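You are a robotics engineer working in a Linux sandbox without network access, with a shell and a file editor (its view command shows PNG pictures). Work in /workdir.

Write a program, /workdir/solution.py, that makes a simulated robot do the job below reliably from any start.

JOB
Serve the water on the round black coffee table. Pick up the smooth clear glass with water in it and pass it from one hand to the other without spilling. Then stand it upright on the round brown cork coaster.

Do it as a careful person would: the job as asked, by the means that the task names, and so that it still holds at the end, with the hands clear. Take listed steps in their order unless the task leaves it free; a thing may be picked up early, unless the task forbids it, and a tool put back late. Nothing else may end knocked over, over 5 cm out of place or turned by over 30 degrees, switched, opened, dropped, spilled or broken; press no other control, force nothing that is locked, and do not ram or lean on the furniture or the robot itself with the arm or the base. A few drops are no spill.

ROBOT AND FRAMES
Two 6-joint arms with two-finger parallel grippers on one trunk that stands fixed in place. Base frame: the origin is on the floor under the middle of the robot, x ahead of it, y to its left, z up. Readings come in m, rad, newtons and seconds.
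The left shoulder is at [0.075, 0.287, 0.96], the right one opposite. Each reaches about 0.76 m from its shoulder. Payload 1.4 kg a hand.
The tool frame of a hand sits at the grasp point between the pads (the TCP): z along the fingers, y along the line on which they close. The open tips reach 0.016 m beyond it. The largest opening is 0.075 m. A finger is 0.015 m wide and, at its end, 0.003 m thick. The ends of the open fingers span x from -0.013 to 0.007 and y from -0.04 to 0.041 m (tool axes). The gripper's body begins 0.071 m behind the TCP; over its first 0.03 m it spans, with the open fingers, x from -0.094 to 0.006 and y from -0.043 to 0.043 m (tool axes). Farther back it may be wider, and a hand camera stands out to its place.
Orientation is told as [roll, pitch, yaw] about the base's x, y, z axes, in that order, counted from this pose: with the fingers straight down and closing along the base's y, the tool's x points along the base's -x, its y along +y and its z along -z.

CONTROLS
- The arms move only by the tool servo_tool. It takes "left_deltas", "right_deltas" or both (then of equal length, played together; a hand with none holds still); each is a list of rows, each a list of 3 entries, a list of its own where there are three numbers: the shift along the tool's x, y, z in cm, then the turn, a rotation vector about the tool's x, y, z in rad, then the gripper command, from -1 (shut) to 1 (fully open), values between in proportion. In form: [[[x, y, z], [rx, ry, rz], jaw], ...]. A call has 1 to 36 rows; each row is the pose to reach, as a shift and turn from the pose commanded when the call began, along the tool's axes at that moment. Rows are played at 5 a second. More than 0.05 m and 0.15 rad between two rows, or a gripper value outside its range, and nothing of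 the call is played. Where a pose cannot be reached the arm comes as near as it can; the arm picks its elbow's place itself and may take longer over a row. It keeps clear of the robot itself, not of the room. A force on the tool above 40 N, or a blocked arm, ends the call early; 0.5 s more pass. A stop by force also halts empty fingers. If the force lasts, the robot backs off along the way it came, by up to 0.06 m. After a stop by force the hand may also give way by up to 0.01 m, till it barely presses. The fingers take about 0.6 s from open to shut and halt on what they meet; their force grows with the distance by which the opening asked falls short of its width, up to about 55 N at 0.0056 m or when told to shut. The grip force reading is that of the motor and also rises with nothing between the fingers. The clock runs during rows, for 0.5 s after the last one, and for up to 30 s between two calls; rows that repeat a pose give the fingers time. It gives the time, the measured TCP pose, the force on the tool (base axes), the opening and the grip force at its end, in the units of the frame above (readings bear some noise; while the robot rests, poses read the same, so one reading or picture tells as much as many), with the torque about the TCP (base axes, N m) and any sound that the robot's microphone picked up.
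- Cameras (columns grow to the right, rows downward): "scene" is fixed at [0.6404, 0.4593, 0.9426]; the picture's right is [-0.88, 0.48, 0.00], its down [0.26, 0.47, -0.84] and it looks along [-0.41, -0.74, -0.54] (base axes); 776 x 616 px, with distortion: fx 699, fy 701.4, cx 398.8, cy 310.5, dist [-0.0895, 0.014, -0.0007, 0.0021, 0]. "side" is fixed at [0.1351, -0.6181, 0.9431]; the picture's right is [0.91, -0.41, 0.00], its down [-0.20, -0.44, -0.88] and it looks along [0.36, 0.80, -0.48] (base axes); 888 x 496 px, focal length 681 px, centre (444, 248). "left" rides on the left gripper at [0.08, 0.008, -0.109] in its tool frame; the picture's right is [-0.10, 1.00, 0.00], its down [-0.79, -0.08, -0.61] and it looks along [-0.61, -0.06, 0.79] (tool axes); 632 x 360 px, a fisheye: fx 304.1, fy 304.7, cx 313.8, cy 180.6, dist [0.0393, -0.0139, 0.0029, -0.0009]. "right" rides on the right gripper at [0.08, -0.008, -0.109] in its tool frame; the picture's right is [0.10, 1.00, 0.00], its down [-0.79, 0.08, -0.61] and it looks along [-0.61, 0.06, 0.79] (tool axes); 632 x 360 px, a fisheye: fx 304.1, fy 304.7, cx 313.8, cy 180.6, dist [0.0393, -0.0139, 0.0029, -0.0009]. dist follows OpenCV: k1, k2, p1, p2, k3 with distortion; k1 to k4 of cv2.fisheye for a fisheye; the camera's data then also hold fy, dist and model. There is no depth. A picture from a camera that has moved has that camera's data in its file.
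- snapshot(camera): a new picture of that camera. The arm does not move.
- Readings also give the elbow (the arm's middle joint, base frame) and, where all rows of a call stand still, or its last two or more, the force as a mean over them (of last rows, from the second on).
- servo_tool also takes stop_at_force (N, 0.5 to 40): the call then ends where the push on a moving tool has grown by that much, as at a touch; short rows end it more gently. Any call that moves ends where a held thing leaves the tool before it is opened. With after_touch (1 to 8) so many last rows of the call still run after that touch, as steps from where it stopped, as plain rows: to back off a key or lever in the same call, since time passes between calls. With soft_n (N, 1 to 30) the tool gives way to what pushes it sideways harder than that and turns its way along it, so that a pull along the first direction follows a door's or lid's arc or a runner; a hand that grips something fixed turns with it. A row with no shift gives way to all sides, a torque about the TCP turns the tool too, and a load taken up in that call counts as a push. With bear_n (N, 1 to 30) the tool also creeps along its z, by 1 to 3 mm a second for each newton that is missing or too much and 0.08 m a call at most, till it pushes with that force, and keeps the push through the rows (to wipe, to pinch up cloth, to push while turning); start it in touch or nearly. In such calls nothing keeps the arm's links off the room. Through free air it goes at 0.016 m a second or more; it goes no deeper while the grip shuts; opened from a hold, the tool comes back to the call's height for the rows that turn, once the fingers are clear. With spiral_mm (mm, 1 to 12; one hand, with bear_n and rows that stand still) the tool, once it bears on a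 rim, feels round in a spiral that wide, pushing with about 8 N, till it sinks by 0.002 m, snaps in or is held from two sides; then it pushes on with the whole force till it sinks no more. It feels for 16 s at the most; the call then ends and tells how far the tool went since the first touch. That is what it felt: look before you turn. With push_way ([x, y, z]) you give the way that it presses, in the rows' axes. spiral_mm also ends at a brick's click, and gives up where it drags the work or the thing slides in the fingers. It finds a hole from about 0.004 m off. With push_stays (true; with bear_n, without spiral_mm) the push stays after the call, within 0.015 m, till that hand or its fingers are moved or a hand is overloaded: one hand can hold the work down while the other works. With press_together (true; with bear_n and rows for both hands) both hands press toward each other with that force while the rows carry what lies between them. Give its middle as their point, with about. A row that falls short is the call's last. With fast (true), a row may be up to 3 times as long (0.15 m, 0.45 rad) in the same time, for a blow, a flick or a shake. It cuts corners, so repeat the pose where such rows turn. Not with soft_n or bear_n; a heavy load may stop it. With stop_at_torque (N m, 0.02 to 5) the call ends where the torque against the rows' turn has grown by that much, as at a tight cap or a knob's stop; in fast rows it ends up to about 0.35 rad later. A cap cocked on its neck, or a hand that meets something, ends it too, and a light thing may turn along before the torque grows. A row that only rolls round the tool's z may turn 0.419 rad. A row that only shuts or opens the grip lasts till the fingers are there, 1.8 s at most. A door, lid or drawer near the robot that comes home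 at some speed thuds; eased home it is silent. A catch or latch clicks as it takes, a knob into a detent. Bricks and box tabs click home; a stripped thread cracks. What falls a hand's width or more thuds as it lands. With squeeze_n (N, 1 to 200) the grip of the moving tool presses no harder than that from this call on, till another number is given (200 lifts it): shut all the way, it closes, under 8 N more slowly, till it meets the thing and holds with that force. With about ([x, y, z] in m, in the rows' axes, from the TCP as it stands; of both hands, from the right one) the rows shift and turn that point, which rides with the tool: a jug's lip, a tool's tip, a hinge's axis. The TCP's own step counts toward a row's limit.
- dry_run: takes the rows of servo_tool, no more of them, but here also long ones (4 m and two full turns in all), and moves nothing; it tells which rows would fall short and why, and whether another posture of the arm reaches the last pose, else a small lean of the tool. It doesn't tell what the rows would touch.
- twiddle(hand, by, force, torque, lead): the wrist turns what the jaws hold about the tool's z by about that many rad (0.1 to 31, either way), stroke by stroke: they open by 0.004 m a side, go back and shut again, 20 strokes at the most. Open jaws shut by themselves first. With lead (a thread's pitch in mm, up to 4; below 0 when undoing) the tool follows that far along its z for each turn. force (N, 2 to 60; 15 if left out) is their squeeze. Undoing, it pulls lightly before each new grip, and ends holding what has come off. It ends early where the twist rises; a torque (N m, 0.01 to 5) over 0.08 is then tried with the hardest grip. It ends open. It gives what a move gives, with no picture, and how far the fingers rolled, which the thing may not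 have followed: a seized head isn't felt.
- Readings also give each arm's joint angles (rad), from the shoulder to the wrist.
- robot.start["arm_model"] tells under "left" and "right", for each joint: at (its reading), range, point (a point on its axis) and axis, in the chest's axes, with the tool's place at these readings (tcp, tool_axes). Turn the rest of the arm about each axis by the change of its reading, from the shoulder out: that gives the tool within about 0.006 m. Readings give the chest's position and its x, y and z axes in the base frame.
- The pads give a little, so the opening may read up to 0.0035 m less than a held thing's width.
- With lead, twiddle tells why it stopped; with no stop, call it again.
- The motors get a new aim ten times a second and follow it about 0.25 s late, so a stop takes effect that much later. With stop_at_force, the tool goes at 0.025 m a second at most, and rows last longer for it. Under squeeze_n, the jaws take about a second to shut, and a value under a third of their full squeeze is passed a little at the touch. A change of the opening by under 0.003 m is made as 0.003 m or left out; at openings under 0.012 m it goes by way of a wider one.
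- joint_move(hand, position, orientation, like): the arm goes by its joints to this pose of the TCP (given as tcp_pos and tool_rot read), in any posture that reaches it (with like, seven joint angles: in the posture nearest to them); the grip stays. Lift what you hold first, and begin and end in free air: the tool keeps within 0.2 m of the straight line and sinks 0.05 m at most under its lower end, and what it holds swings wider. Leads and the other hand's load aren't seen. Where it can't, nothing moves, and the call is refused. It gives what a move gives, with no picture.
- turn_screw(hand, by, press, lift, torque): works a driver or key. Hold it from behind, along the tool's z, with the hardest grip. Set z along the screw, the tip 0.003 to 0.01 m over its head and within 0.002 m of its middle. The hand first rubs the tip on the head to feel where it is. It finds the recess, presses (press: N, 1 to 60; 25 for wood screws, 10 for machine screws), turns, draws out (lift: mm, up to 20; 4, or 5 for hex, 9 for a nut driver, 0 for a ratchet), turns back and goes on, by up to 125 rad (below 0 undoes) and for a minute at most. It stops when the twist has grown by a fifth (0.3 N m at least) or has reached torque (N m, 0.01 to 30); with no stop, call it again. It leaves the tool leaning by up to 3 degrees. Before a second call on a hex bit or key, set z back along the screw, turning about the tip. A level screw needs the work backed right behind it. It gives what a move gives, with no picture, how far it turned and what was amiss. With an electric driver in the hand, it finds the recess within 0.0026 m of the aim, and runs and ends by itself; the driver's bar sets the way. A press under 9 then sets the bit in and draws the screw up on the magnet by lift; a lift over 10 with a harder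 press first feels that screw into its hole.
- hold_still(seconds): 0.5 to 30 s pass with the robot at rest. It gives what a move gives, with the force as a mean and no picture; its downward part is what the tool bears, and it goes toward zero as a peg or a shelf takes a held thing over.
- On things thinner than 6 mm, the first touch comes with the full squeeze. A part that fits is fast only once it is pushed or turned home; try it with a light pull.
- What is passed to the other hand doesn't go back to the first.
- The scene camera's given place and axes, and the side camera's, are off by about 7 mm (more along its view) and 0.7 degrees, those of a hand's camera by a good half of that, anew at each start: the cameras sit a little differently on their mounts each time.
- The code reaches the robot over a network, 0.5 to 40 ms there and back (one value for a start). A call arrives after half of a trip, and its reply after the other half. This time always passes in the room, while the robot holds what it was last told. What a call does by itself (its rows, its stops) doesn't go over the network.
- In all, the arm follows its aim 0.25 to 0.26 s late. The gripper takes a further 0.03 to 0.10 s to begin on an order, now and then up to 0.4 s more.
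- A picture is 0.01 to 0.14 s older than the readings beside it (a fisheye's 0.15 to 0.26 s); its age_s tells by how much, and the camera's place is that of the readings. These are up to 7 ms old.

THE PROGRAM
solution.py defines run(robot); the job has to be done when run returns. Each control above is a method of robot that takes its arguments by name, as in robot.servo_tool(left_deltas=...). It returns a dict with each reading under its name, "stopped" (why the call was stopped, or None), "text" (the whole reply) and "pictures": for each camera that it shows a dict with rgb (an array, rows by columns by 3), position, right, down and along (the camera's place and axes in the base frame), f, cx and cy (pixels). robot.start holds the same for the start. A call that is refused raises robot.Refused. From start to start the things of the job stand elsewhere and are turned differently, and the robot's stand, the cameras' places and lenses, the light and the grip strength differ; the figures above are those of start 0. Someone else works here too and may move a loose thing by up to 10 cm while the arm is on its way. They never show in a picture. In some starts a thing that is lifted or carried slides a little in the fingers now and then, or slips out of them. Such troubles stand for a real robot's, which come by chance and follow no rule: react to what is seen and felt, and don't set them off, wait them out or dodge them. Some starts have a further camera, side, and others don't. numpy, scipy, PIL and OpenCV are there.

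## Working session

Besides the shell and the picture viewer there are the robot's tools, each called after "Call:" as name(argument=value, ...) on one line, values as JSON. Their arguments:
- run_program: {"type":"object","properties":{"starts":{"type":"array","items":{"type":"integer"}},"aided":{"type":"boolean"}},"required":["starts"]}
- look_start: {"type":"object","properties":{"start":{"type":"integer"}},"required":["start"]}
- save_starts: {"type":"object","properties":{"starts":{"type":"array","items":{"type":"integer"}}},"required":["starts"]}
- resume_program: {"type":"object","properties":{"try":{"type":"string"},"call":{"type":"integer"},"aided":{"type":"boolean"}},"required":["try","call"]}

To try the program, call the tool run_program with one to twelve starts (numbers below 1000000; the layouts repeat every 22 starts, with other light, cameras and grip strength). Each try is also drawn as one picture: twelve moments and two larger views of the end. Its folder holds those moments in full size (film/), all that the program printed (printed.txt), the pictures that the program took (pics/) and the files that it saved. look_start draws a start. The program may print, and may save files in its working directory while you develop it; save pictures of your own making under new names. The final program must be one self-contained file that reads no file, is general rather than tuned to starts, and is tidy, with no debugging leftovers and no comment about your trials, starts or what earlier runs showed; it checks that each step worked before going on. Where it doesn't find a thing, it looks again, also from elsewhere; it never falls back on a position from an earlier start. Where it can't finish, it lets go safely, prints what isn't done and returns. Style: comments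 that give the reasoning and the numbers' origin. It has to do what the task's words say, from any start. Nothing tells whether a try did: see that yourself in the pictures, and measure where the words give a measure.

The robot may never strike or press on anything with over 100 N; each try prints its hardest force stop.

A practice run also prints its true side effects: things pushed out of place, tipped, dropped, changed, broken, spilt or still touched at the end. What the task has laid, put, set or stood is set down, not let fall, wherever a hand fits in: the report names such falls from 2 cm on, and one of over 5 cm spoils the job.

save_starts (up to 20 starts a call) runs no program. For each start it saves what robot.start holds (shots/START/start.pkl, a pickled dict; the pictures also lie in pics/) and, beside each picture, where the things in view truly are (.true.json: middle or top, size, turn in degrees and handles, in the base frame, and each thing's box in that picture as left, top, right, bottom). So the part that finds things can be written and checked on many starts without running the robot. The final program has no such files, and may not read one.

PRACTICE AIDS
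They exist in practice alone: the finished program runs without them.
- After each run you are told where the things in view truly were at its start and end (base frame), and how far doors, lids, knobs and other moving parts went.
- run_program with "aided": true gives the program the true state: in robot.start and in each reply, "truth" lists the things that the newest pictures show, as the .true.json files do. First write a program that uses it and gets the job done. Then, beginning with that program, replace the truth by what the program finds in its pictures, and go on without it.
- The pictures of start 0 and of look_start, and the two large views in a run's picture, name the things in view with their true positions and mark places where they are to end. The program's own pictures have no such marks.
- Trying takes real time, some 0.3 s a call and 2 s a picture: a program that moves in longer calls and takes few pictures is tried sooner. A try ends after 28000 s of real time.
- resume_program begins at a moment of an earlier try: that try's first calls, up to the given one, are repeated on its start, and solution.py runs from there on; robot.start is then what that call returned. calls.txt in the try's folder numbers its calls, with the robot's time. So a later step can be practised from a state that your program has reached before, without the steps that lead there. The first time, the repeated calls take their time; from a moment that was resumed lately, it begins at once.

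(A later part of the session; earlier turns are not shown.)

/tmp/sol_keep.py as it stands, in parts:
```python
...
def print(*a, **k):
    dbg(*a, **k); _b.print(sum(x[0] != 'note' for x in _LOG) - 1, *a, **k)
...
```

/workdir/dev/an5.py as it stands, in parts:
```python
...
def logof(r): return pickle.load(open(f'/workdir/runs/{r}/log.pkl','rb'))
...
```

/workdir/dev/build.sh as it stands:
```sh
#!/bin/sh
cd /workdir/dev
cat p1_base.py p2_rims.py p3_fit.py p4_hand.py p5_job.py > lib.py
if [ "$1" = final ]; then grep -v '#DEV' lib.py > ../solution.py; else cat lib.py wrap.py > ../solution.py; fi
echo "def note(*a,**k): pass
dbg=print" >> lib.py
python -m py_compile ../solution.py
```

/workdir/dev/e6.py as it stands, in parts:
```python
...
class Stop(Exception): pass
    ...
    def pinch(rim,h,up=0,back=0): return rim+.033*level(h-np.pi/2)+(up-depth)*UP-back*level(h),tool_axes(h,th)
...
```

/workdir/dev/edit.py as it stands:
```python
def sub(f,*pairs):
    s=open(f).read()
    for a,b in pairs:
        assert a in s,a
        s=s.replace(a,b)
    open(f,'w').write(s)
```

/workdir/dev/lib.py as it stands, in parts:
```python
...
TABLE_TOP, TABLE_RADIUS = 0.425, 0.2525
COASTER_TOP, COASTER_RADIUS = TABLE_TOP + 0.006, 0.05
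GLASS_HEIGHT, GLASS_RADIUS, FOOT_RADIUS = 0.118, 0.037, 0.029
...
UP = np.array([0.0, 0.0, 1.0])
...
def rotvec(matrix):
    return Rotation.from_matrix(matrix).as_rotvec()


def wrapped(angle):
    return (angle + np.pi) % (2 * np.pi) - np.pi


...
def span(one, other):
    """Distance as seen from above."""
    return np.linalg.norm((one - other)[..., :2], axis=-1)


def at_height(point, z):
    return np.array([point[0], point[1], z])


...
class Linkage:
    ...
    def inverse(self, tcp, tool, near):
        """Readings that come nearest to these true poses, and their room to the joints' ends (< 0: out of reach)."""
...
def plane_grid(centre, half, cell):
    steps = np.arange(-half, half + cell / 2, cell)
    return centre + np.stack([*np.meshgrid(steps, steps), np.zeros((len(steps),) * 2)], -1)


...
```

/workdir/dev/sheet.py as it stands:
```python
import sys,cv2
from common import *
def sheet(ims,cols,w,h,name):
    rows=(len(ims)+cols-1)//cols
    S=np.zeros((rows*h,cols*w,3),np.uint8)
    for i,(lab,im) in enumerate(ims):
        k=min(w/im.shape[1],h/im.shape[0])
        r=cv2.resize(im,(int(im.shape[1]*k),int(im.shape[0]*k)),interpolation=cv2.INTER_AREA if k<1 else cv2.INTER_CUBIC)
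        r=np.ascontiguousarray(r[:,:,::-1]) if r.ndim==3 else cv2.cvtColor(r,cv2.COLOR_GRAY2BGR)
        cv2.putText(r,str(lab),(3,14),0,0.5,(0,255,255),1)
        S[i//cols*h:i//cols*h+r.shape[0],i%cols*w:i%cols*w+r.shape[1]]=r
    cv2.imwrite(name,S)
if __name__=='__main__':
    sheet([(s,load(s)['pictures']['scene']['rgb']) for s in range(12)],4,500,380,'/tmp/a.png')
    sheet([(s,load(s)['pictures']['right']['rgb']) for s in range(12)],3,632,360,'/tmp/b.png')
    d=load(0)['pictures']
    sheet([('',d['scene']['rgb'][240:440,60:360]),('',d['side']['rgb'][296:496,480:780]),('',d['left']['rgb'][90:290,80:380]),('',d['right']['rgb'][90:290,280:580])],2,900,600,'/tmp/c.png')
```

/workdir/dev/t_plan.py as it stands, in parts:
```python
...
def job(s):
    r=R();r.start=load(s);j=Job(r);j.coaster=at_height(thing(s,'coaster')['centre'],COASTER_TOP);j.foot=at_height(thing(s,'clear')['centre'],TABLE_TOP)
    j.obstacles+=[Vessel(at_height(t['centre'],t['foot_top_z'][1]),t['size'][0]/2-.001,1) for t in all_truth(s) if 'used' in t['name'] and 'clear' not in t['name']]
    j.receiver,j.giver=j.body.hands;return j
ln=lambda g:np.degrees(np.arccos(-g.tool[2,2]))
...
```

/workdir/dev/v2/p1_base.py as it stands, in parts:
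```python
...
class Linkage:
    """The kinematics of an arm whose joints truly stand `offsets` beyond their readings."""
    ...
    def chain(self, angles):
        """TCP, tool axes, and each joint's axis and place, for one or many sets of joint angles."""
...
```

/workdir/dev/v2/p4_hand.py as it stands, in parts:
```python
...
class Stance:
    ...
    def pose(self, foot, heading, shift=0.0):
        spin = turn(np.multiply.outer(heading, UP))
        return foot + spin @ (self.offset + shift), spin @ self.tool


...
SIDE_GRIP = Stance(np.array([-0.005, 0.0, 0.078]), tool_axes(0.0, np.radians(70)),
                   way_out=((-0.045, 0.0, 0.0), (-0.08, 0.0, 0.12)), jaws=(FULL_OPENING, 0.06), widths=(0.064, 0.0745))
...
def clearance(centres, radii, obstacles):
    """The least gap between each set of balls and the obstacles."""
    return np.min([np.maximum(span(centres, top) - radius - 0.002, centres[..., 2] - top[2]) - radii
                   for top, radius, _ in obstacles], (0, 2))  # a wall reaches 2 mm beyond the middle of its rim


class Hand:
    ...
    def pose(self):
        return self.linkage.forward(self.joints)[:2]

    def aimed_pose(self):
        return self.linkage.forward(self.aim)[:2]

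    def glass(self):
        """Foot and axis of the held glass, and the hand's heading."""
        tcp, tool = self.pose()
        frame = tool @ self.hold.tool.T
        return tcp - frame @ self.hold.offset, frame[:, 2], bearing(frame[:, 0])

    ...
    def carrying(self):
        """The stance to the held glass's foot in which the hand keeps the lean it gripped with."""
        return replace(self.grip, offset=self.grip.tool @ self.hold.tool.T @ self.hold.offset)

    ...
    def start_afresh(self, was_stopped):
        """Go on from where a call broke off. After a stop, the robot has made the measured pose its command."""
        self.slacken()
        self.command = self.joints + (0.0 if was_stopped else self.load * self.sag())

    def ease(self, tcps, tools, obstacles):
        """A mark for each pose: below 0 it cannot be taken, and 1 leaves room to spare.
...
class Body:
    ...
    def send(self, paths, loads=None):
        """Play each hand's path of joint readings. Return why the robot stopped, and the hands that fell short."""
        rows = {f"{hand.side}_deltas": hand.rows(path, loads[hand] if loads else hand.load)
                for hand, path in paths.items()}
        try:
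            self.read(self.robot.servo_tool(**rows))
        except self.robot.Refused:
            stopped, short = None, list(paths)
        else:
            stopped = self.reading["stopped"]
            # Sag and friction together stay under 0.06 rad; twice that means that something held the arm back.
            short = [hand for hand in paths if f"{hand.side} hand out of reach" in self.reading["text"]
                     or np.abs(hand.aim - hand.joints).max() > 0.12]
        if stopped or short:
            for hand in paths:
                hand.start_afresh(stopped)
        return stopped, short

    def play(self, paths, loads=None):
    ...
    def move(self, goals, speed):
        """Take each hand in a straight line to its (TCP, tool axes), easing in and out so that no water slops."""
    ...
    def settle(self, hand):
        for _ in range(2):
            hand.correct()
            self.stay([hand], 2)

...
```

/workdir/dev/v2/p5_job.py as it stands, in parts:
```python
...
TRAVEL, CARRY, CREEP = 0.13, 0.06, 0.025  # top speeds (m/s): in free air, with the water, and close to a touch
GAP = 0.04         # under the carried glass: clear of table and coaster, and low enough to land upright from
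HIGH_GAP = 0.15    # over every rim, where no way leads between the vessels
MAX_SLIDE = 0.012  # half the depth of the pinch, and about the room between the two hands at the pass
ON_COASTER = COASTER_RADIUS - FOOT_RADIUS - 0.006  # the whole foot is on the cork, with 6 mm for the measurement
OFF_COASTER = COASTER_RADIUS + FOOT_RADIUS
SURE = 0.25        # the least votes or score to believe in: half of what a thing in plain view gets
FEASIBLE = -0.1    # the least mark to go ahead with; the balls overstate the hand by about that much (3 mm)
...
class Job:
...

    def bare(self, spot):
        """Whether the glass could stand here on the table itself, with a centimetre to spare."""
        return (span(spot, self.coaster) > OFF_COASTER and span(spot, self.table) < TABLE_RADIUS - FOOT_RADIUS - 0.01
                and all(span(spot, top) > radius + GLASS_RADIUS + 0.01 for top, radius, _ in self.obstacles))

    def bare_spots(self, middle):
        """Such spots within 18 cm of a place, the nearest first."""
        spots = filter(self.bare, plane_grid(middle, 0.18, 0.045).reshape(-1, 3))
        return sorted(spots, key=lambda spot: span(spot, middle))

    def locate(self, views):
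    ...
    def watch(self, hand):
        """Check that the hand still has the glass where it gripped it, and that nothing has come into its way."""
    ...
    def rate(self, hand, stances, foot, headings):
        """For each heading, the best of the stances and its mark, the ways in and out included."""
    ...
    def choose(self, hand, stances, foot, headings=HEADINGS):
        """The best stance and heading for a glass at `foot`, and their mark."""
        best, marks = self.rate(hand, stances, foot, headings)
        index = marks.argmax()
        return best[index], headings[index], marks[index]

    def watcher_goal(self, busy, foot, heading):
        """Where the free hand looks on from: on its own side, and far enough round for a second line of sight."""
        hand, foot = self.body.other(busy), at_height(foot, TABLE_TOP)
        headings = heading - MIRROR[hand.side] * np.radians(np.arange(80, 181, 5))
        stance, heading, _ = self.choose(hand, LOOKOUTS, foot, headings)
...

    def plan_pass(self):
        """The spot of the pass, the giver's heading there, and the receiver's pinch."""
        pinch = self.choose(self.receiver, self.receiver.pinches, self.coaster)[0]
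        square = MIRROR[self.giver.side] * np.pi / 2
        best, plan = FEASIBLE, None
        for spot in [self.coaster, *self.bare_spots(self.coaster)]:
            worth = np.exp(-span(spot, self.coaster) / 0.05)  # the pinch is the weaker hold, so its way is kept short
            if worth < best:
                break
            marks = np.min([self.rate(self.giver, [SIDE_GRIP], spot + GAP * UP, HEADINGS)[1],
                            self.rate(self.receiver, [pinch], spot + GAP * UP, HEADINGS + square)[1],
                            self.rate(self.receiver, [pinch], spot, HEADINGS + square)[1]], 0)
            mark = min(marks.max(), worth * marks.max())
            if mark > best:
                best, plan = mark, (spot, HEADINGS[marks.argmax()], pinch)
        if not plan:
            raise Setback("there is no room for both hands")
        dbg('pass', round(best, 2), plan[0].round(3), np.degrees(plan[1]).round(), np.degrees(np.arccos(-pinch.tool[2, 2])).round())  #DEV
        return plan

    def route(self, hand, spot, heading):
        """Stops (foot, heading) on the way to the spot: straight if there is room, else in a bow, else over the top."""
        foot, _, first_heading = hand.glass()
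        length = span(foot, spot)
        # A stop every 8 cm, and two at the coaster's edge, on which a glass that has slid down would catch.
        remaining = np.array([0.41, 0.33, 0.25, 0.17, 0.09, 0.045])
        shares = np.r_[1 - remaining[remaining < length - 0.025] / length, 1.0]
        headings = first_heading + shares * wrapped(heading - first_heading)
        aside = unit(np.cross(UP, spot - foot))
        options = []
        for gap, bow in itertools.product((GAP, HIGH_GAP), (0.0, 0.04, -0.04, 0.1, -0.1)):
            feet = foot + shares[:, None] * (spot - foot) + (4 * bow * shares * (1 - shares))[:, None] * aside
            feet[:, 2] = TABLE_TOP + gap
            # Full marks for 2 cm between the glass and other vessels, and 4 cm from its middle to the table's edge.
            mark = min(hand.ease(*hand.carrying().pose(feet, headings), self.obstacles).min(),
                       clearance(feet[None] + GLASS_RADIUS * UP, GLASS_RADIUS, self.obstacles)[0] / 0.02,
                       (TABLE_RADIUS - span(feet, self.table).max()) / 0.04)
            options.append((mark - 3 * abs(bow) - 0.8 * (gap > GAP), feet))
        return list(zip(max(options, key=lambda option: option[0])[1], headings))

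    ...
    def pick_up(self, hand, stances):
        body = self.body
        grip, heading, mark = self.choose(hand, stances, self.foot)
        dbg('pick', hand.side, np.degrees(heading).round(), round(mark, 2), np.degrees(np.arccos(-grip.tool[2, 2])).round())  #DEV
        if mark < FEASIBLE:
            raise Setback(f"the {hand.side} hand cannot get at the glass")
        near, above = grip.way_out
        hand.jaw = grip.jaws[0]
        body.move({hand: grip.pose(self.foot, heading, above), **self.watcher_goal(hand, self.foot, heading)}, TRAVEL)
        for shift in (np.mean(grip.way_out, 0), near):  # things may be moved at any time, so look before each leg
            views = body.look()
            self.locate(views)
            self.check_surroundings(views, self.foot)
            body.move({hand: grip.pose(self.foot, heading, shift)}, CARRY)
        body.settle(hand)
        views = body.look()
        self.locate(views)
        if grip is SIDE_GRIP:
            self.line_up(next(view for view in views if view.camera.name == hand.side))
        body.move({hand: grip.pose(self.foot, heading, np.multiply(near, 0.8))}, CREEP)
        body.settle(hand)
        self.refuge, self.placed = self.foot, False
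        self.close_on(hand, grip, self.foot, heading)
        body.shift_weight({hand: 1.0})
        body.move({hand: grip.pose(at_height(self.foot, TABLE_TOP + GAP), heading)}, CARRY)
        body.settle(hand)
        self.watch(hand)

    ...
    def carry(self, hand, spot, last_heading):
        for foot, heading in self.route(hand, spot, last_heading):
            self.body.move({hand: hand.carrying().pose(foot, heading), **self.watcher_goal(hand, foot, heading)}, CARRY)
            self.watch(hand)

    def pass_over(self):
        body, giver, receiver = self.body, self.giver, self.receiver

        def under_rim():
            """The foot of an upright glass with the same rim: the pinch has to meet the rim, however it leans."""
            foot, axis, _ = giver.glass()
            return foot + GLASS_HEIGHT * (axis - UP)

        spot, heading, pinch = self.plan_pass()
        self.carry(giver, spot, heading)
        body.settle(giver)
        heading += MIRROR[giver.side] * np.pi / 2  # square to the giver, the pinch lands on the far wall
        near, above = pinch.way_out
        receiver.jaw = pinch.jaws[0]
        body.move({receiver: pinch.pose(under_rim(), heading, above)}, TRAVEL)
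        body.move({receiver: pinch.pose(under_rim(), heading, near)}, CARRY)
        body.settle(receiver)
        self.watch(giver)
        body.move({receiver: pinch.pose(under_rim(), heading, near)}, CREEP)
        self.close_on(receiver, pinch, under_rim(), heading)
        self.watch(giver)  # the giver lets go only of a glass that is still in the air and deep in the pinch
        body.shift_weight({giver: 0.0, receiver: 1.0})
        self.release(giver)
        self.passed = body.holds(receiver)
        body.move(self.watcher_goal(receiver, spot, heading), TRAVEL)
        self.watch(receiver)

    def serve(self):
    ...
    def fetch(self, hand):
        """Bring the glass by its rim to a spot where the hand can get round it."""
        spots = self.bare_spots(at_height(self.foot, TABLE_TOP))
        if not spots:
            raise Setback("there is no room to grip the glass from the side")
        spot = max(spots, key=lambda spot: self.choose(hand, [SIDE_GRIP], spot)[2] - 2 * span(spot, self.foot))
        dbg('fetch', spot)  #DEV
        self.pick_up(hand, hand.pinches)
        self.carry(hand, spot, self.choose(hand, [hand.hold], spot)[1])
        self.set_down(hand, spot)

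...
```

```bash
cd /workdir/dev; python t_y.py 025_start301 | grep survey;  python t_y.py 023_start269 | grep survey; python - <<'E'
from an5 import *
np.set_printoptions(formatter={'float':'{:6.1f}'.format},linewidth=250)
for r,ns in(('025_start301',(133,)),('023_start269',(205,260,315,370))):
  L=logof(r);st=L[0][2];n=0;K=Linkage(st,'left',np.zeros(6));S=None
  for m,kw,d,t in L:
    if m not in('note','start'): n+=1
    if m=='servo_tool' and n in ns:
        print(r,n,d['stopped'][:20]);o,ax=K.chain(S['left']['cmd'])[:2]
        print('   start',1000*o)
        for i,row in enumerate(kw['left_deltas']): print('   row',i+1,1000*(o+ax@row[0]/100))
    if m in('servo_tool',) and any(0<=n-x<=2 for x in ns): print('   meas',n,1000*np.array(d['left_tcp_pos']))
    if t=='state': S=kw
E
```

```text
16    survey miss ('l', array([ -1.2,   1.5,  -1.2,   0.2,   0.3,   0.1])) ('r', array([ -0.4,  -0.7,  -0.8,  -0.0,   0.2,  -0.1]))
96    survey miss ('l', array([ -0.9,   0.5,  -1.4,   0.2,   0.2,  -0.0])) ('r', array([ -1.4,  -0.2,  -0.8,  -0.0,   0.0,  -0.1]))
151    survey miss ('l', array([  0.8,   0.4,  -0.2,  -0.0,  -0.1,   0.2])) ('r', array([ -1.4,  -0.1,  -0.6,  -0.1,   0.1,   0.1]))
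198    survey miss ('l', array([ -2.5,   2.9,  -4.6,   0.2,   0.6,   0.1])) ('r', array([ -0.5,   0.2,   0.6,   0.1,  -0.3,   0.0]))
261    survey miss ('l', array([ -1.2,   1.7,  -5.7,   0.1,   0.6,   0.1])) ('r', array([ -1.0,   0.2,  -0.1,   0.2,  -0.2,   0.1]))
308    survey miss ('l', array([ -4.4,   3.4,  -9.4,   0.5,   1.4,  -0.4])) ('r', array([ -0.1,   0.0,  -0.5,   0.1,   0.1,  -0.0]))
355    survey miss ('l', array([ -5.0,   4.8, -12.4,   0.4,   1.9,  -0.5])) ('r', array([ -1.0,  -0.6,  -0.9,   0.1,   0.0,   0.2]))
373    survey miss ('l', array([ -5.4,   4.2, -15.3,   0.6,   2.0,  -0.6])) ('r', array([ -0.9,  -0.2,  -1.0,   0.1,   0.2,   0.1]))
391    survey miss ('l', array([ -6.0,   4.0, -14.3,   0.4,   2.0,  -0.7])) ('r', array([ -1.0,   0.1,  -1.0,   0.2,   0.0,   0.1]))
409    survey miss ('l', array([ -4.4,   4.7, -13.2,   0.5,   1.8,  -0.6])) ('r', array([ -1.0,  -0.4,   0.2,   0.2,   0.0,   0.1]))
431    survey miss ('l', array([ -4.4,   2.7,  -6.6,   0.2,   1.2,  -0.3])) ('r', array([ -2.8,  -1.1,  -2.5,   0.1,   0.3,   0.1]))
449    survey miss ('l', array([ -7.3,   2.9,  -3.1,   0.1,   1.3,  -0.1])) ('r', array([ -4.7,  -1.3,  -3.6,   0.1,   0.8,   0.1]))
467    survey miss ('l', array([ -5.7,   3.2,  -3.8,  -0.0,   1.1,  -0.2])) ('r', array([ -3.4,  -0.5,  -3.5,   0.2,   0.6,   0.2]))
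485    survey miss ('l', array([ -7.0,   3.2,  -4.5,  -0.0,   1.3,  -0.3])) ('r', array([ -3.3,  -0.6,  -2.5,   0.1,   0.5,   0.1]))
503    survey miss ('l', array([ -6.6,   3.9,  -2.9,   0.2,   1.3,  -0.2])) ('r', array([ -4.2,  -1.5,  -3.5,   0.2,   0.7,   0.1]))
521    survey miss ('l', array([ -5.6,   3.5,  -3.3,  -0.0,   1.2,  -0.3])) ('r', array([ -3.4,  -1.6,  -3.6,   0.2,   0.7,   0.1]))
539    survey miss ('l', array([ -6.8,   3.3,  -5.1,   0.1,   1.4,  -0.1])) ('r', array([ -2.4,  -1.1,  -3.0,   0.2,   0.6,   0.0]))
557    survey miss ('l', array([ -6.3,   3.6,  -3.4,   0.1,   1.3,  -0.1])) ('r', array([ -3.3,  -0.5,  -3.3,   0.2,   0.7,   0.0]))
575    survey miss ('l', array([ -5.3,   2.4,  -4.1,   0.1,   1.2,  -0.1])) ('r', array([ -3.0,  -0.5,  -3.2,   0.2,   0.5,   0.1]))
16    survey miss ('l', array([ -1.5,   0.3,  -1.2,   0.1,   0.2,  -0.0])) ('r', array([ -1.2,  -0.2,  -0.3,   0.0,   0.1,  -0.0]))
74    survey miss ('l', array([ -1.2,   0.6,  -1.5,   0.2,   0.3,   0.0])) ('r', array([ -0.6,  -0.1,  -0.4,   0.1,   0.1,  -0.0]))
121    survey miss ('l', array([  2.4,  -0.5,   1.8,  -0.5,  -0.4,  -0.6])) ('r', array([ -1.1,  -0.7,  -0.6,  -0.2,   0.0,  -0.1]))
168    survey miss ('l', array([  0.4,   1.5,  -2.5,  -0.2,   0.0,  -0.7])) ('r', array([ -0.6,  -0.8,  -0.3,  -0.1,   0.2,   0.1]))
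223    survey miss ('l', array([ -0.6,  -0.1,  -0.1,   0.0,   0.1,  -0.1])) ('r', array([ -1.1,  -0.2,  -0.5,  -0.1,   0.1,   0.1]))
278    survey miss ('l', array([ -0.5,  -0.7,  -0.1,   0.0,   0.1,  -0.1])) ('r', array([ -1.0,  -0.5,  -0.0,   0.0,   0.0,   0.1]))
333    survey miss ('l', array([ -0.9,   0.8,  -0.6,   0.0,   0.1,  -0.0])) ('r', array([ -0.9,   0.8,   0.8,  -0.1,  -0.1,   0.1]))
388    survey miss ('l', array([ -0.2,   0.6,  -0.3,  -0.0,   0.1,   0.1])) ('r', array([ -0.6,  -0.7,  -0.4,  -0.0,   0.1,   0.1]))
435    survey miss ('l', array([ -3.0,   1.6,  -5.1,   0.2,   1.0,  -0.1])) ('r', array([ -0.5,  -1.0,   0.0,   0.0,   0.0,  -0.1]))
546    survey miss ('l', array([ -2.6,   1.5,  -5.1,   0.0,   0.9,  -0.1])) ('r', array([ -0.7,  -1.3,   1.0,  -0.0,   0.2,  -0.0]))
025_start301 133 stopped in row 10 (r
   start [ 322.0   96.8  691.2]
   row 1 [ 322.3   98.9  691.3]
   row 2 [ 322.0  103.7  691.3]
   row 3 [ 321.5  110.9  691.4]
   row 4 [ 321.0  119.7  691.5]
   row 5 [ 320.3  129.6  691.6]
   row 6 [ 319.7  139.8  691.7]
   row 7 [ 319.1  149.6  691.8]
   row 8 [ 317.1  159.1  691.5]
   row 9 [ 316.7  166.2  691.7]
   row 10 [ 316.4  171.0  691.8]
   row 11 [ 316.3  172.7  691.8]
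   row 12 [ 316.3  172.7  691.8]
   meas 133 [ 316.7  164.3  690.2]
   meas 134 [ 316.8  164.3  690.2]
   meas 135 [ 316.8  164.3  690.2]
023_start269 205 stopped in row 11 (r
   start [ 378.6   12.4  687.7]
   row 1 [ 381.8   13.2  694.7]
   row 2 [ 379.2   16.8  694.7]
   row 3 [ 375.1   22.3  694.7]
   row 4 [ 370.1   29.3  694.6]
   row 5 [ 364.1   37.1  694.5]
   row 6 [ 357.4   45.4  694.4]
   row 7 [ 350.5   53.8  694.4]
   row 8 [ 343.7   61.9  694.3]
   row 9 [ 337.3   69.3  694.2]
   row 10 [ 331.6   75.5  694.1]
   row 11 [ 327.3   80.8  694.1]
   row 12 [ 324.5   84.3  694.0]
   row 13 [ 323.5   85.5  694.0]
   row 14 [ 323.5   85.5  694.0]
   meas 205 [ 326.8   82.5  688.5]
   meas 206 [ 326.9   82.5  688.5]
   meas 207 [ 326.9   82.5  688.5]
023_start269 260 stopped in row 8 (ri
   start [ 359.1   58.3  695.3]
   row 1 [ 356.8   62.3  694.4]
   row 2 [ 353.6   67.6  694.4]
   row 3 [ 349.2   74.8  694.3]
   row 4 [ 344.5   82.7  694.2]
   row 5 [ 340.1   90.0  694.2]
   row 6 [ 336.9   95.3  694.1]
   row 7 [ 335.7   97.4  694.1]
   row 8 [ 335.7   97.4  694.1]
   meas 260 [ 332.6   98.8  690.5]
   meas 261 [ 332.7   98.8  690.5]
   meas 262 [ 332.7   98.7  690.5]
023_start269 315 stopped in row 10 (r
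   start [ 337.0   73.7  693.6]
   row 1 [ 338.4   75.0  694.2]
   row 2 [ 337.5   79.7  694.2]
   row 3 [ 336.1   86.7  694.1]
   row 4 [ 334.4   95.4  694.1]
   row 5 [ 332.5  105.1  694.0]
   row 6 [ 330.5  115.1  694.0]
   row 7 [ 328.6  124.8  694.0]
   row 8 [ 326.9  133.5  693.9]
   row 9 [ 325.5  140.6  693.9]
   row 10 [ 324.6  145.3  693.9]
   row 11 [ 324.2  147.1  693.9]
   row 12 [ 324.2  147.1  693.9]
   meas 315 [ 323.1  143.6  691.4]
   meas 316 [ 323.1  143.5  691.5]
   meas 317 [ 323.1  143.5  691.5]
023_start269 370 stopped in row 8 (ri
   start [ 327.5  123.2  693.9]
   row 1 [ 327.1  124.8  693.9]
   row 2 [ 326.1  129.4  693.9]
   row 3 [ 324.6  136.2  693.9]
   row 4 [ 322.7  144.6  693.9]
   row 5 [ 320.6  153.9  693.9]
   row 6 [ 318.4  163.7  693.8]
   row 7 [ 315.4  173.4  693.5]
   row 8 [ 312.8  182.0  693.4]
   row 9 [ 311.3  188.8  693.4]
   row 10 [ 310.2  193.4  693.4]
   row 11 [ 309.8  195.0  693.4]
   row 12 [ 309.8  195.0  693.4]
   meas 370 [ 312.4  178.1  691.5]
   meas 371 [ 312.4  178.1  691.6]
   meas 372 [ 312.4  178.1  691.6]
```

```bash
cd /workdir/dev; cat > /tmp/e.py <<'E'
import sys;sys.path.insert(0,'/workdir/dev')
from edit import sub
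sub('p4_hand.py',
('''            # Sag and friction together stay under 0.06 rad; twice that means that something held the arm back.
            short = [hand for hand in paths if f"{hand.side} hand out of reach" in self.reading["text"]
                     or np.abs(hand.aim - hand.joints).max() > 0.12]
        if stopped or short:
            for hand in paths:
                hand.start_afresh(stopped)
        return stopped, short
''','''            short = [hand for hand in paths
                     if hand.astray() or f"{hand.side} hand out of reach" in self.reading["text"]]
        for hand in self.hands if stopped else short:  # a stop is felt by the resting hand too
            hand.start_afresh(stopped)
        return stopped, short
'''),
('''    def glass(self):
''','''    def astray(self):
        """Whether the tool is twice as far off its aim as sag, friction and the other hand's pull can account for."""
        (tcp, tool), (aimed_tcp, aimed_tool) = self.pose(), self.aimed_pose()
        return np.linalg.norm(tcp - aimed_tcp) > 0.045 or np.linalg.norm(rotvec(tool @ aimed_tool.T)) > 0.25

    def glass(self):
'''),
)
sub('p5_job.py',
('''GAP = 0.04         # under the carried glass: clear of table and coaster, and low enough to land upright from
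''','''GAP = 0.04         # under the carried glass: well clear of the table, and low enough to land upright from
LOW_GAP = 0.025    # near the coaster: what its thickness, the glass's lean and the error in height call for
'''),
('''OFF_COASTER = COASTER_RADIUS + FOOT_RADIUS
''','''OFF_COASTER = COASTER_RADIUS + FOOT_RADIUS + 0.016  # the foot is clear of it, even if it falls from a moving hand
'''),
('''    def bare(self, spot):
''','''    def held_over(self, spot):
        """Where to hold the glass's foot. Lower near the coaster, since a fall on its edge can flick it away."""
        return at_height(spot, TABLE_TOP + (GAP if span(spot, self.coaster) > OFF_COASTER else LOW_GAP))

    def bare(self, spot):
'''),
('''        """The spot of the pass, the giver's heading there, and the receiver's pinch."""
''','''        """The spot of the pass (bare table, where a fall does least harm), the giver's heading, and the pinch."""
        def worth(spot):
            """Short ways are better, above all for the pinch, which is the weaker hold."""
            return np.exp(-span(spot, self.coaster) / 0.05 - span(spot, self.foot) / 0.15)

'''),
('''        for spot in [self.coaster, *self.bare_spots(self.coaster)]:
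            worth = np.exp(-span(spot, self.coaster) / 0.05)  # the pinch is the weaker hold, so its way is kept short
            if worth < best:
                break
''','''        for spot in sorted(self.bare_spots(self.coaster), key=worth, reverse=True):
            if worth(spot) < best:
                break
'''),
('''worth * marks.max())''','''worth(spot) * marks.max())'''),
('''        """Such spots within 18 cm of a place, the nearest first."""
        spots = filter(self.bare, plane_grid(middle, 0.18, 0.045).reshape(-1, 3))
        return sorted(spots, key=lambda spot: span(spot, middle))
''','''        """Such spots within 18 cm of a place."""
        return list(filter(self.bare, plane_grid(at_height(middle, TABLE_TOP), 0.175, 0.035).reshape(-1, 3)))
'''),
('''self.bare_spots(at_height(self.foot, TABLE_TOP))''','''self.bare_spots(self.foot)'''),
('''        # A stop every 8 cm, and two at the coaster's edge, on which a glass that has slid down would catch.
        remaining = np.array([0.41, 0.33, 0.25, 0.17, 0.09, 0.045])
        shares = np.r_[1 - remaining[remaining < length - 0.025] / length, 1.0]
''','''        # A stop at least every 8 cm, and every 5 cm toward the coaster: a glass that has slid down would push it
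        # along. The first and the last stop only change the height.
        legs = 1 + int(span(foot, spot) / (0.08 if self.bare(spot) else 0.055))
        shares = np.minimum(np.arange(legs + 2) / legs, 1.0)
'''),
('''        length = span(foot, spot)
''',''''''),
('''        for gap, bow in itertools.product((GAP, HIGH_GAP), (0.0, 0.04, -0.04, 0.1, -0.1)):
''','''        for high, bow in itertools.product((False, True), (0.0, 0.02, -0.02, 0.05, -0.05, 0.1, -0.1)):
'''),
('''            feet[:, 2] = TABLE_TOP + gap
''','''            feet = np.array([self.held_over(each) for each in feet])
            feet[:-1, 2] = TABLE_TOP + HIGH_GAP if high else feet[:, 2].min()
            by_coaster = span(feet, self.coaster).min() < OFF_COASTER
'''),
('''            mark = min(hand.ease(*hand.carrying().pose(feet, headings), self.obstacles).min(),
                       clearance(feet[None] + GLASS_RADIUS * UP, GLASS_RADIUS, self.obstacles)[0] / 0.02,
                       (TABLE_RADIUS - span(feet, self.table).max()) / 0.04)
            options.append((mark - 3 * abs(bow) - 0.8 * (gap > GAP), feet))
''','''            mark = min(hand.ease(*hand.carrying().pose(feet[1:], headings[1:]), self.obstacles).min(),
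                       clearance(feet[None, 1:] + GLASS_RADIUS * UP, GLASS_RADIUS, self.obstacles)[0] / 0.02,
                       (TABLE_RADIUS - span(feet[1:], self.table).max()) / 0.04)
            options.append((mark - 3 * abs(bow) - 0.8 * high - 0.3 * by_coaster, feet))
'''),
('''grip.pose(at_height(self.foot, TABLE_TOP + GAP), heading)''','''grip.pose(self.held_over(self.foot), heading)'''),
('''            self.body.move({hand: hand.carrying().pose(foot, heading), **self.watcher_goal(hand, foot, heading)}, CARRY)
            self.watch(hand)
''','''            here, _, facing = hand.glass()
            if np.linalg.norm(foot - here) < 0.01 and abs(wrapped(heading - facing)) < 0.1:
                continue  # it is as good as there
            self.body.move({hand: hand.carrying().pose(foot, heading), **self.watcher_goal(hand, foot, heading)}, CARRY)
            self.watch(hand)
'''),
('''        body.move(self.watcher_goal(receiver, spot, heading), TRAVEL)
''','''        body.move(self.watcher_goal(receiver, spot, heading), TRAVEL)
        body.settle(receiver)
'''),
)
E
python /tmp/e.py && ./build.sh; grep -v '#DEV' lib.py | awk 'length>120'; cat > t_plan2.py <<'E'
from t_plan import *
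import lib
lib.dbg=lambda *a,**k:None
for s in range(22):
    j=job(s);t=time.process_time();spot,h2,p=j.plan_pass();t1=time.process_time();g,h,m=j.choose(j.giver,[SIDE_GRIP],j.foot)
    H=np.array([h2]);mg=j.rate(j.giver,[SIDE_GRIP],spot+GAP*UP,H)[1][0];mr=j.rate(j.receiver,[p],spot+GAP*UP,H-np.pi/2)[1][0]
    o=''
    for hand,st,f,hh,goal,h3 in((j.giver,SIDE_GRIP,j.foot,h,spot,h2),(j.receiver,p,spot,h2-np.pi/2,j.coaster,j.choose(j.receiver,[p],j.coaster)[1])):
        hand.grip=hand.hold=st;hand.joints=hand.linkage.inverse(*st.pose(j.held_over(f),hh),hand.linkage.home)[0]
        o+=' | '+' '.join('%.0f/%.0f'%(1000*span(x,j.coaster),1000*(x[2]-TABLE_TOP)) for x,_ in j.route(hand,goal,h3))+' h %.0f>%.0f'%(np.degrees(hh),np.degrees(h3))
    print('%2d'%s,j.foot[:2].round(2),j.coaster[:2].round(2),'off',(spot-j.coaster)[:2].round(3),'way %.2f edge %.2f mg %.2f mr %.2f ln %.0f'%(span(spot,j.foot),TABLE_RADIUS-span(spot,j.table),mg,mr,ln(p)),o,'%.1f'%(t1-t))
E
python t_plan2.py
```

```text
 0 [ 0.47 -0.22] [ 0.47 -0.02] off [0.    0.105] way 0.31 edge 0.10 mg 0.92 mr 0.99 ln 25  | 203/25 126/25 49/25 28/25 105/25 105/40 h 50>65 | 105/25 52/25 0/25 0/25 h -25>-65 3.7
 1 [ 0.46 -0.02] [0.56 0.06] off [-0.07 -0.07] way 0.03 edge 0.11 mg 0.97 mr 0.89 ln 25  | 125/40 99/40 99/40 h 70>65 | 99/25 49/25 0/25 0/25 h -25>-5 0.4
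 2 [ 0.39 -0.11] [0.37 0.03] off [ 0.07 -0.07] way 0.08 edge 0.16 mg 0.96 mr 0.57 ln 25  | 135/40 111/40 99/40 99/40 h 75>70 | 99/25 49/25 0/25 0/25 h -20>-45 1.6
 3 [ 0.48 -0.13] [0.44 0.06] off [ 0.07 -0.07] way 0.12 edge 0.17 mg 0.97 mr 0.91 ln 25  | 189/40 139/40 99/40 99/40 h 60>65 | 99/25 50/25 0/25 0/25 h -25>-35 0.7
 4 [ 0.52 -0.09] [ 0.41 -0.02] off [0.07 0.07] way 0.14 edge 0.08 mg 0.92 mr 0.97 ln 25  | 127/25 89/25 99/25 99/40 h 60>65 | 99/25 49/25 0/25 0/25 h -25>-45 1.5
 5 [ 0.53 -0.16] [ 0.4  -0.07] off [0.07 0.07] way 0.16 edge 0.11 mg 0.97 mr 0.74 ln 25  | 155/40 130/40 110/40 99/40 99/40 h 50>70 | 99/25 49/25 0/25 0/25 h -20>-50 2.6
 6 [ 0.46 -0.2 ] [ 0.49 -0.01] off [-0.07 -0.07] way 0.13 edge 0.05 mg 0.83 mr 0.36 ln 25  | 193/40 139/40 99/40 99/40 h 55>70 | 99/25 49/25 0/25 0/25 h -20>-35 2.7
 7 [ 0.56 -0.15] [0.49 0.04] off [-0.035 -0.105] way 0.13 edge 0.04 mg 0.88 mr 0.71 ln 25  | 201/40 148/40 111/40 111/40 h 45>65 | 111/25 74/25 37/25 0/25 0/25 h -25>-35 1.9
 8 [ 0.44 -0.12] [0.5  0.05] off [-0.035 -0.105] way 0.07 edge 0.14 mg 0.97 mr 0.77 ln 25  | 183/40 111/40 111/40 h 65>65 | 111/25 74/25 37/25 0/25 0/25 h -25>-70 0.7
 9 [ 0.47 -0.09] [0.53 0.03] off [-0.07 -0.07] way 0.05 edge 0.07 mg 0.64 mr 0.77 ln 25  | 131/40 99/40 99/40 h 65>65 | 99/25 49/25 0/25 0/25 h -25>-30 0.8
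10 [ 0.38 -0.01] [0.47 0.08] off [ 0.    -0.105] way 0.09 edge 0.17 mg 0.74 mr 0.85 ln 25  | 134/40 110/40 105/40 105/40 h 80>65 | 105/25 53/25 0/25 0/25 h -25>-80 1.5
11 [ 0.5  -0.03] [0.43 0.07] off [ 0.07 -0.07] way 0.04 edge 0.17 mg 0.98 mr 0.99 ln 25  | 122/40 99/40 99/40 h 65>60 | 99/25 49/25 0/25 0/25 h -30>-35 0.4
12 [ 0.57 -0.06] [0.46 0.04] off [ 0.    -0.105] way 0.11 edge 0.07 mg 0.96 mr 0.73 ln 25  | 144/40 114/40 105/40 105/40 h 45>65 | 105/25 53/25 0/25 0/25 h -25>-55 1.6
13 [0.4  0.12] [0.37 0.24] off [ 0.035 -0.105] way 0.02 edge 0.16 mg 0.98 mr 0.91 ln 25  | 128/40 111/40 111/40 h 80>75 | 111/25 74/25 37/25 0/25 0/25 h -15>-10 0.6
14 [ 0.58 -0.  ] [0.42 0.05] off [ 0.07 -0.07] way 0.09 edge 0.15 mg 0.97 mr 0.88 ln 25  | 165/40 129/40 99/40 99/40 h 30>65 | 99/25 49/25 0/25 0/25 h -25>-35 0.7
15 [ 0.49 -0.23] [0.42 0.04] off [ 0.035 -0.105] way 0.16 edge 0.14 mg 0.81 mr 0.70 ln 25  | 272/40 218/40 164/40 111/40 111/40 h 50>65 | 111/25 74/25 37/25 0/25 0/25 h -25>-40 1.2Traceback (most recent call last):
  File "/workdir/dev/t_plan2.py", line 5, in <module>
    j=job(s);t=time.process_time();spot,h2,p=j.plan_pass();t1=time.process_time();g,h,m=j.choose(j.giver,[SIDE_GRIP],j.foot)
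                                             ~~~~~~~~~~~^^
  File "/workdir/dev/lib.py", line 999, in plan_pass
    raise Setback("there is no room for both hands")
lib.Setback: there is no room for both hands
```

```bash
cd /workdir; ls dev; wc -l dev/p*.py
```

```text
an1.py
an2.py
an3.py
an4.py
an5.py
an6.py
an7.py
an8.py
build.sh
common.py
e1.py
e10.py
e2.py
e3.py
e4.py
e5.py
e6.py
e7.py
e8.py
e9.py
edit.py
ehead.py
explib.py
fit_err.py
fit_finger.py
kin.py
lib.py
lib_old.py
looks.py
mkinj.py
p1_base.py
p2_rims.py
p3_fit.py
p4_hand.py
p5_job.py
pr.py
sfm.py
sheet.py
shows.py
shows2.py
shows3.py
t_both.py
t_cal.py
t_cal2.py
t_cal3.py
t_coast.py
t_cube.py
t_dry.py
t_dry2.py
t_elbow.py
t_fit.py
t_fit2.py
t_fk.py
t_lat.py
t_lat2.py
t_mix.py
t_mix2.py
t_mock.py
t_moved.py
t_obs.py
t_own.py
t_plan.py
t_plan2.py
t_pm.py
t_rim.py
t_x.py
t_y.py
t_z.py
txt.py
v1
v2
wrap.py
  351 dev/p1_base.py
  111 dev/p2_rims.py
   83 dev/p3_fit.py
  259 dev/p4_hand.py
  408 dev/p5_job.py
    6 dev/pr.py
 1218 total
```

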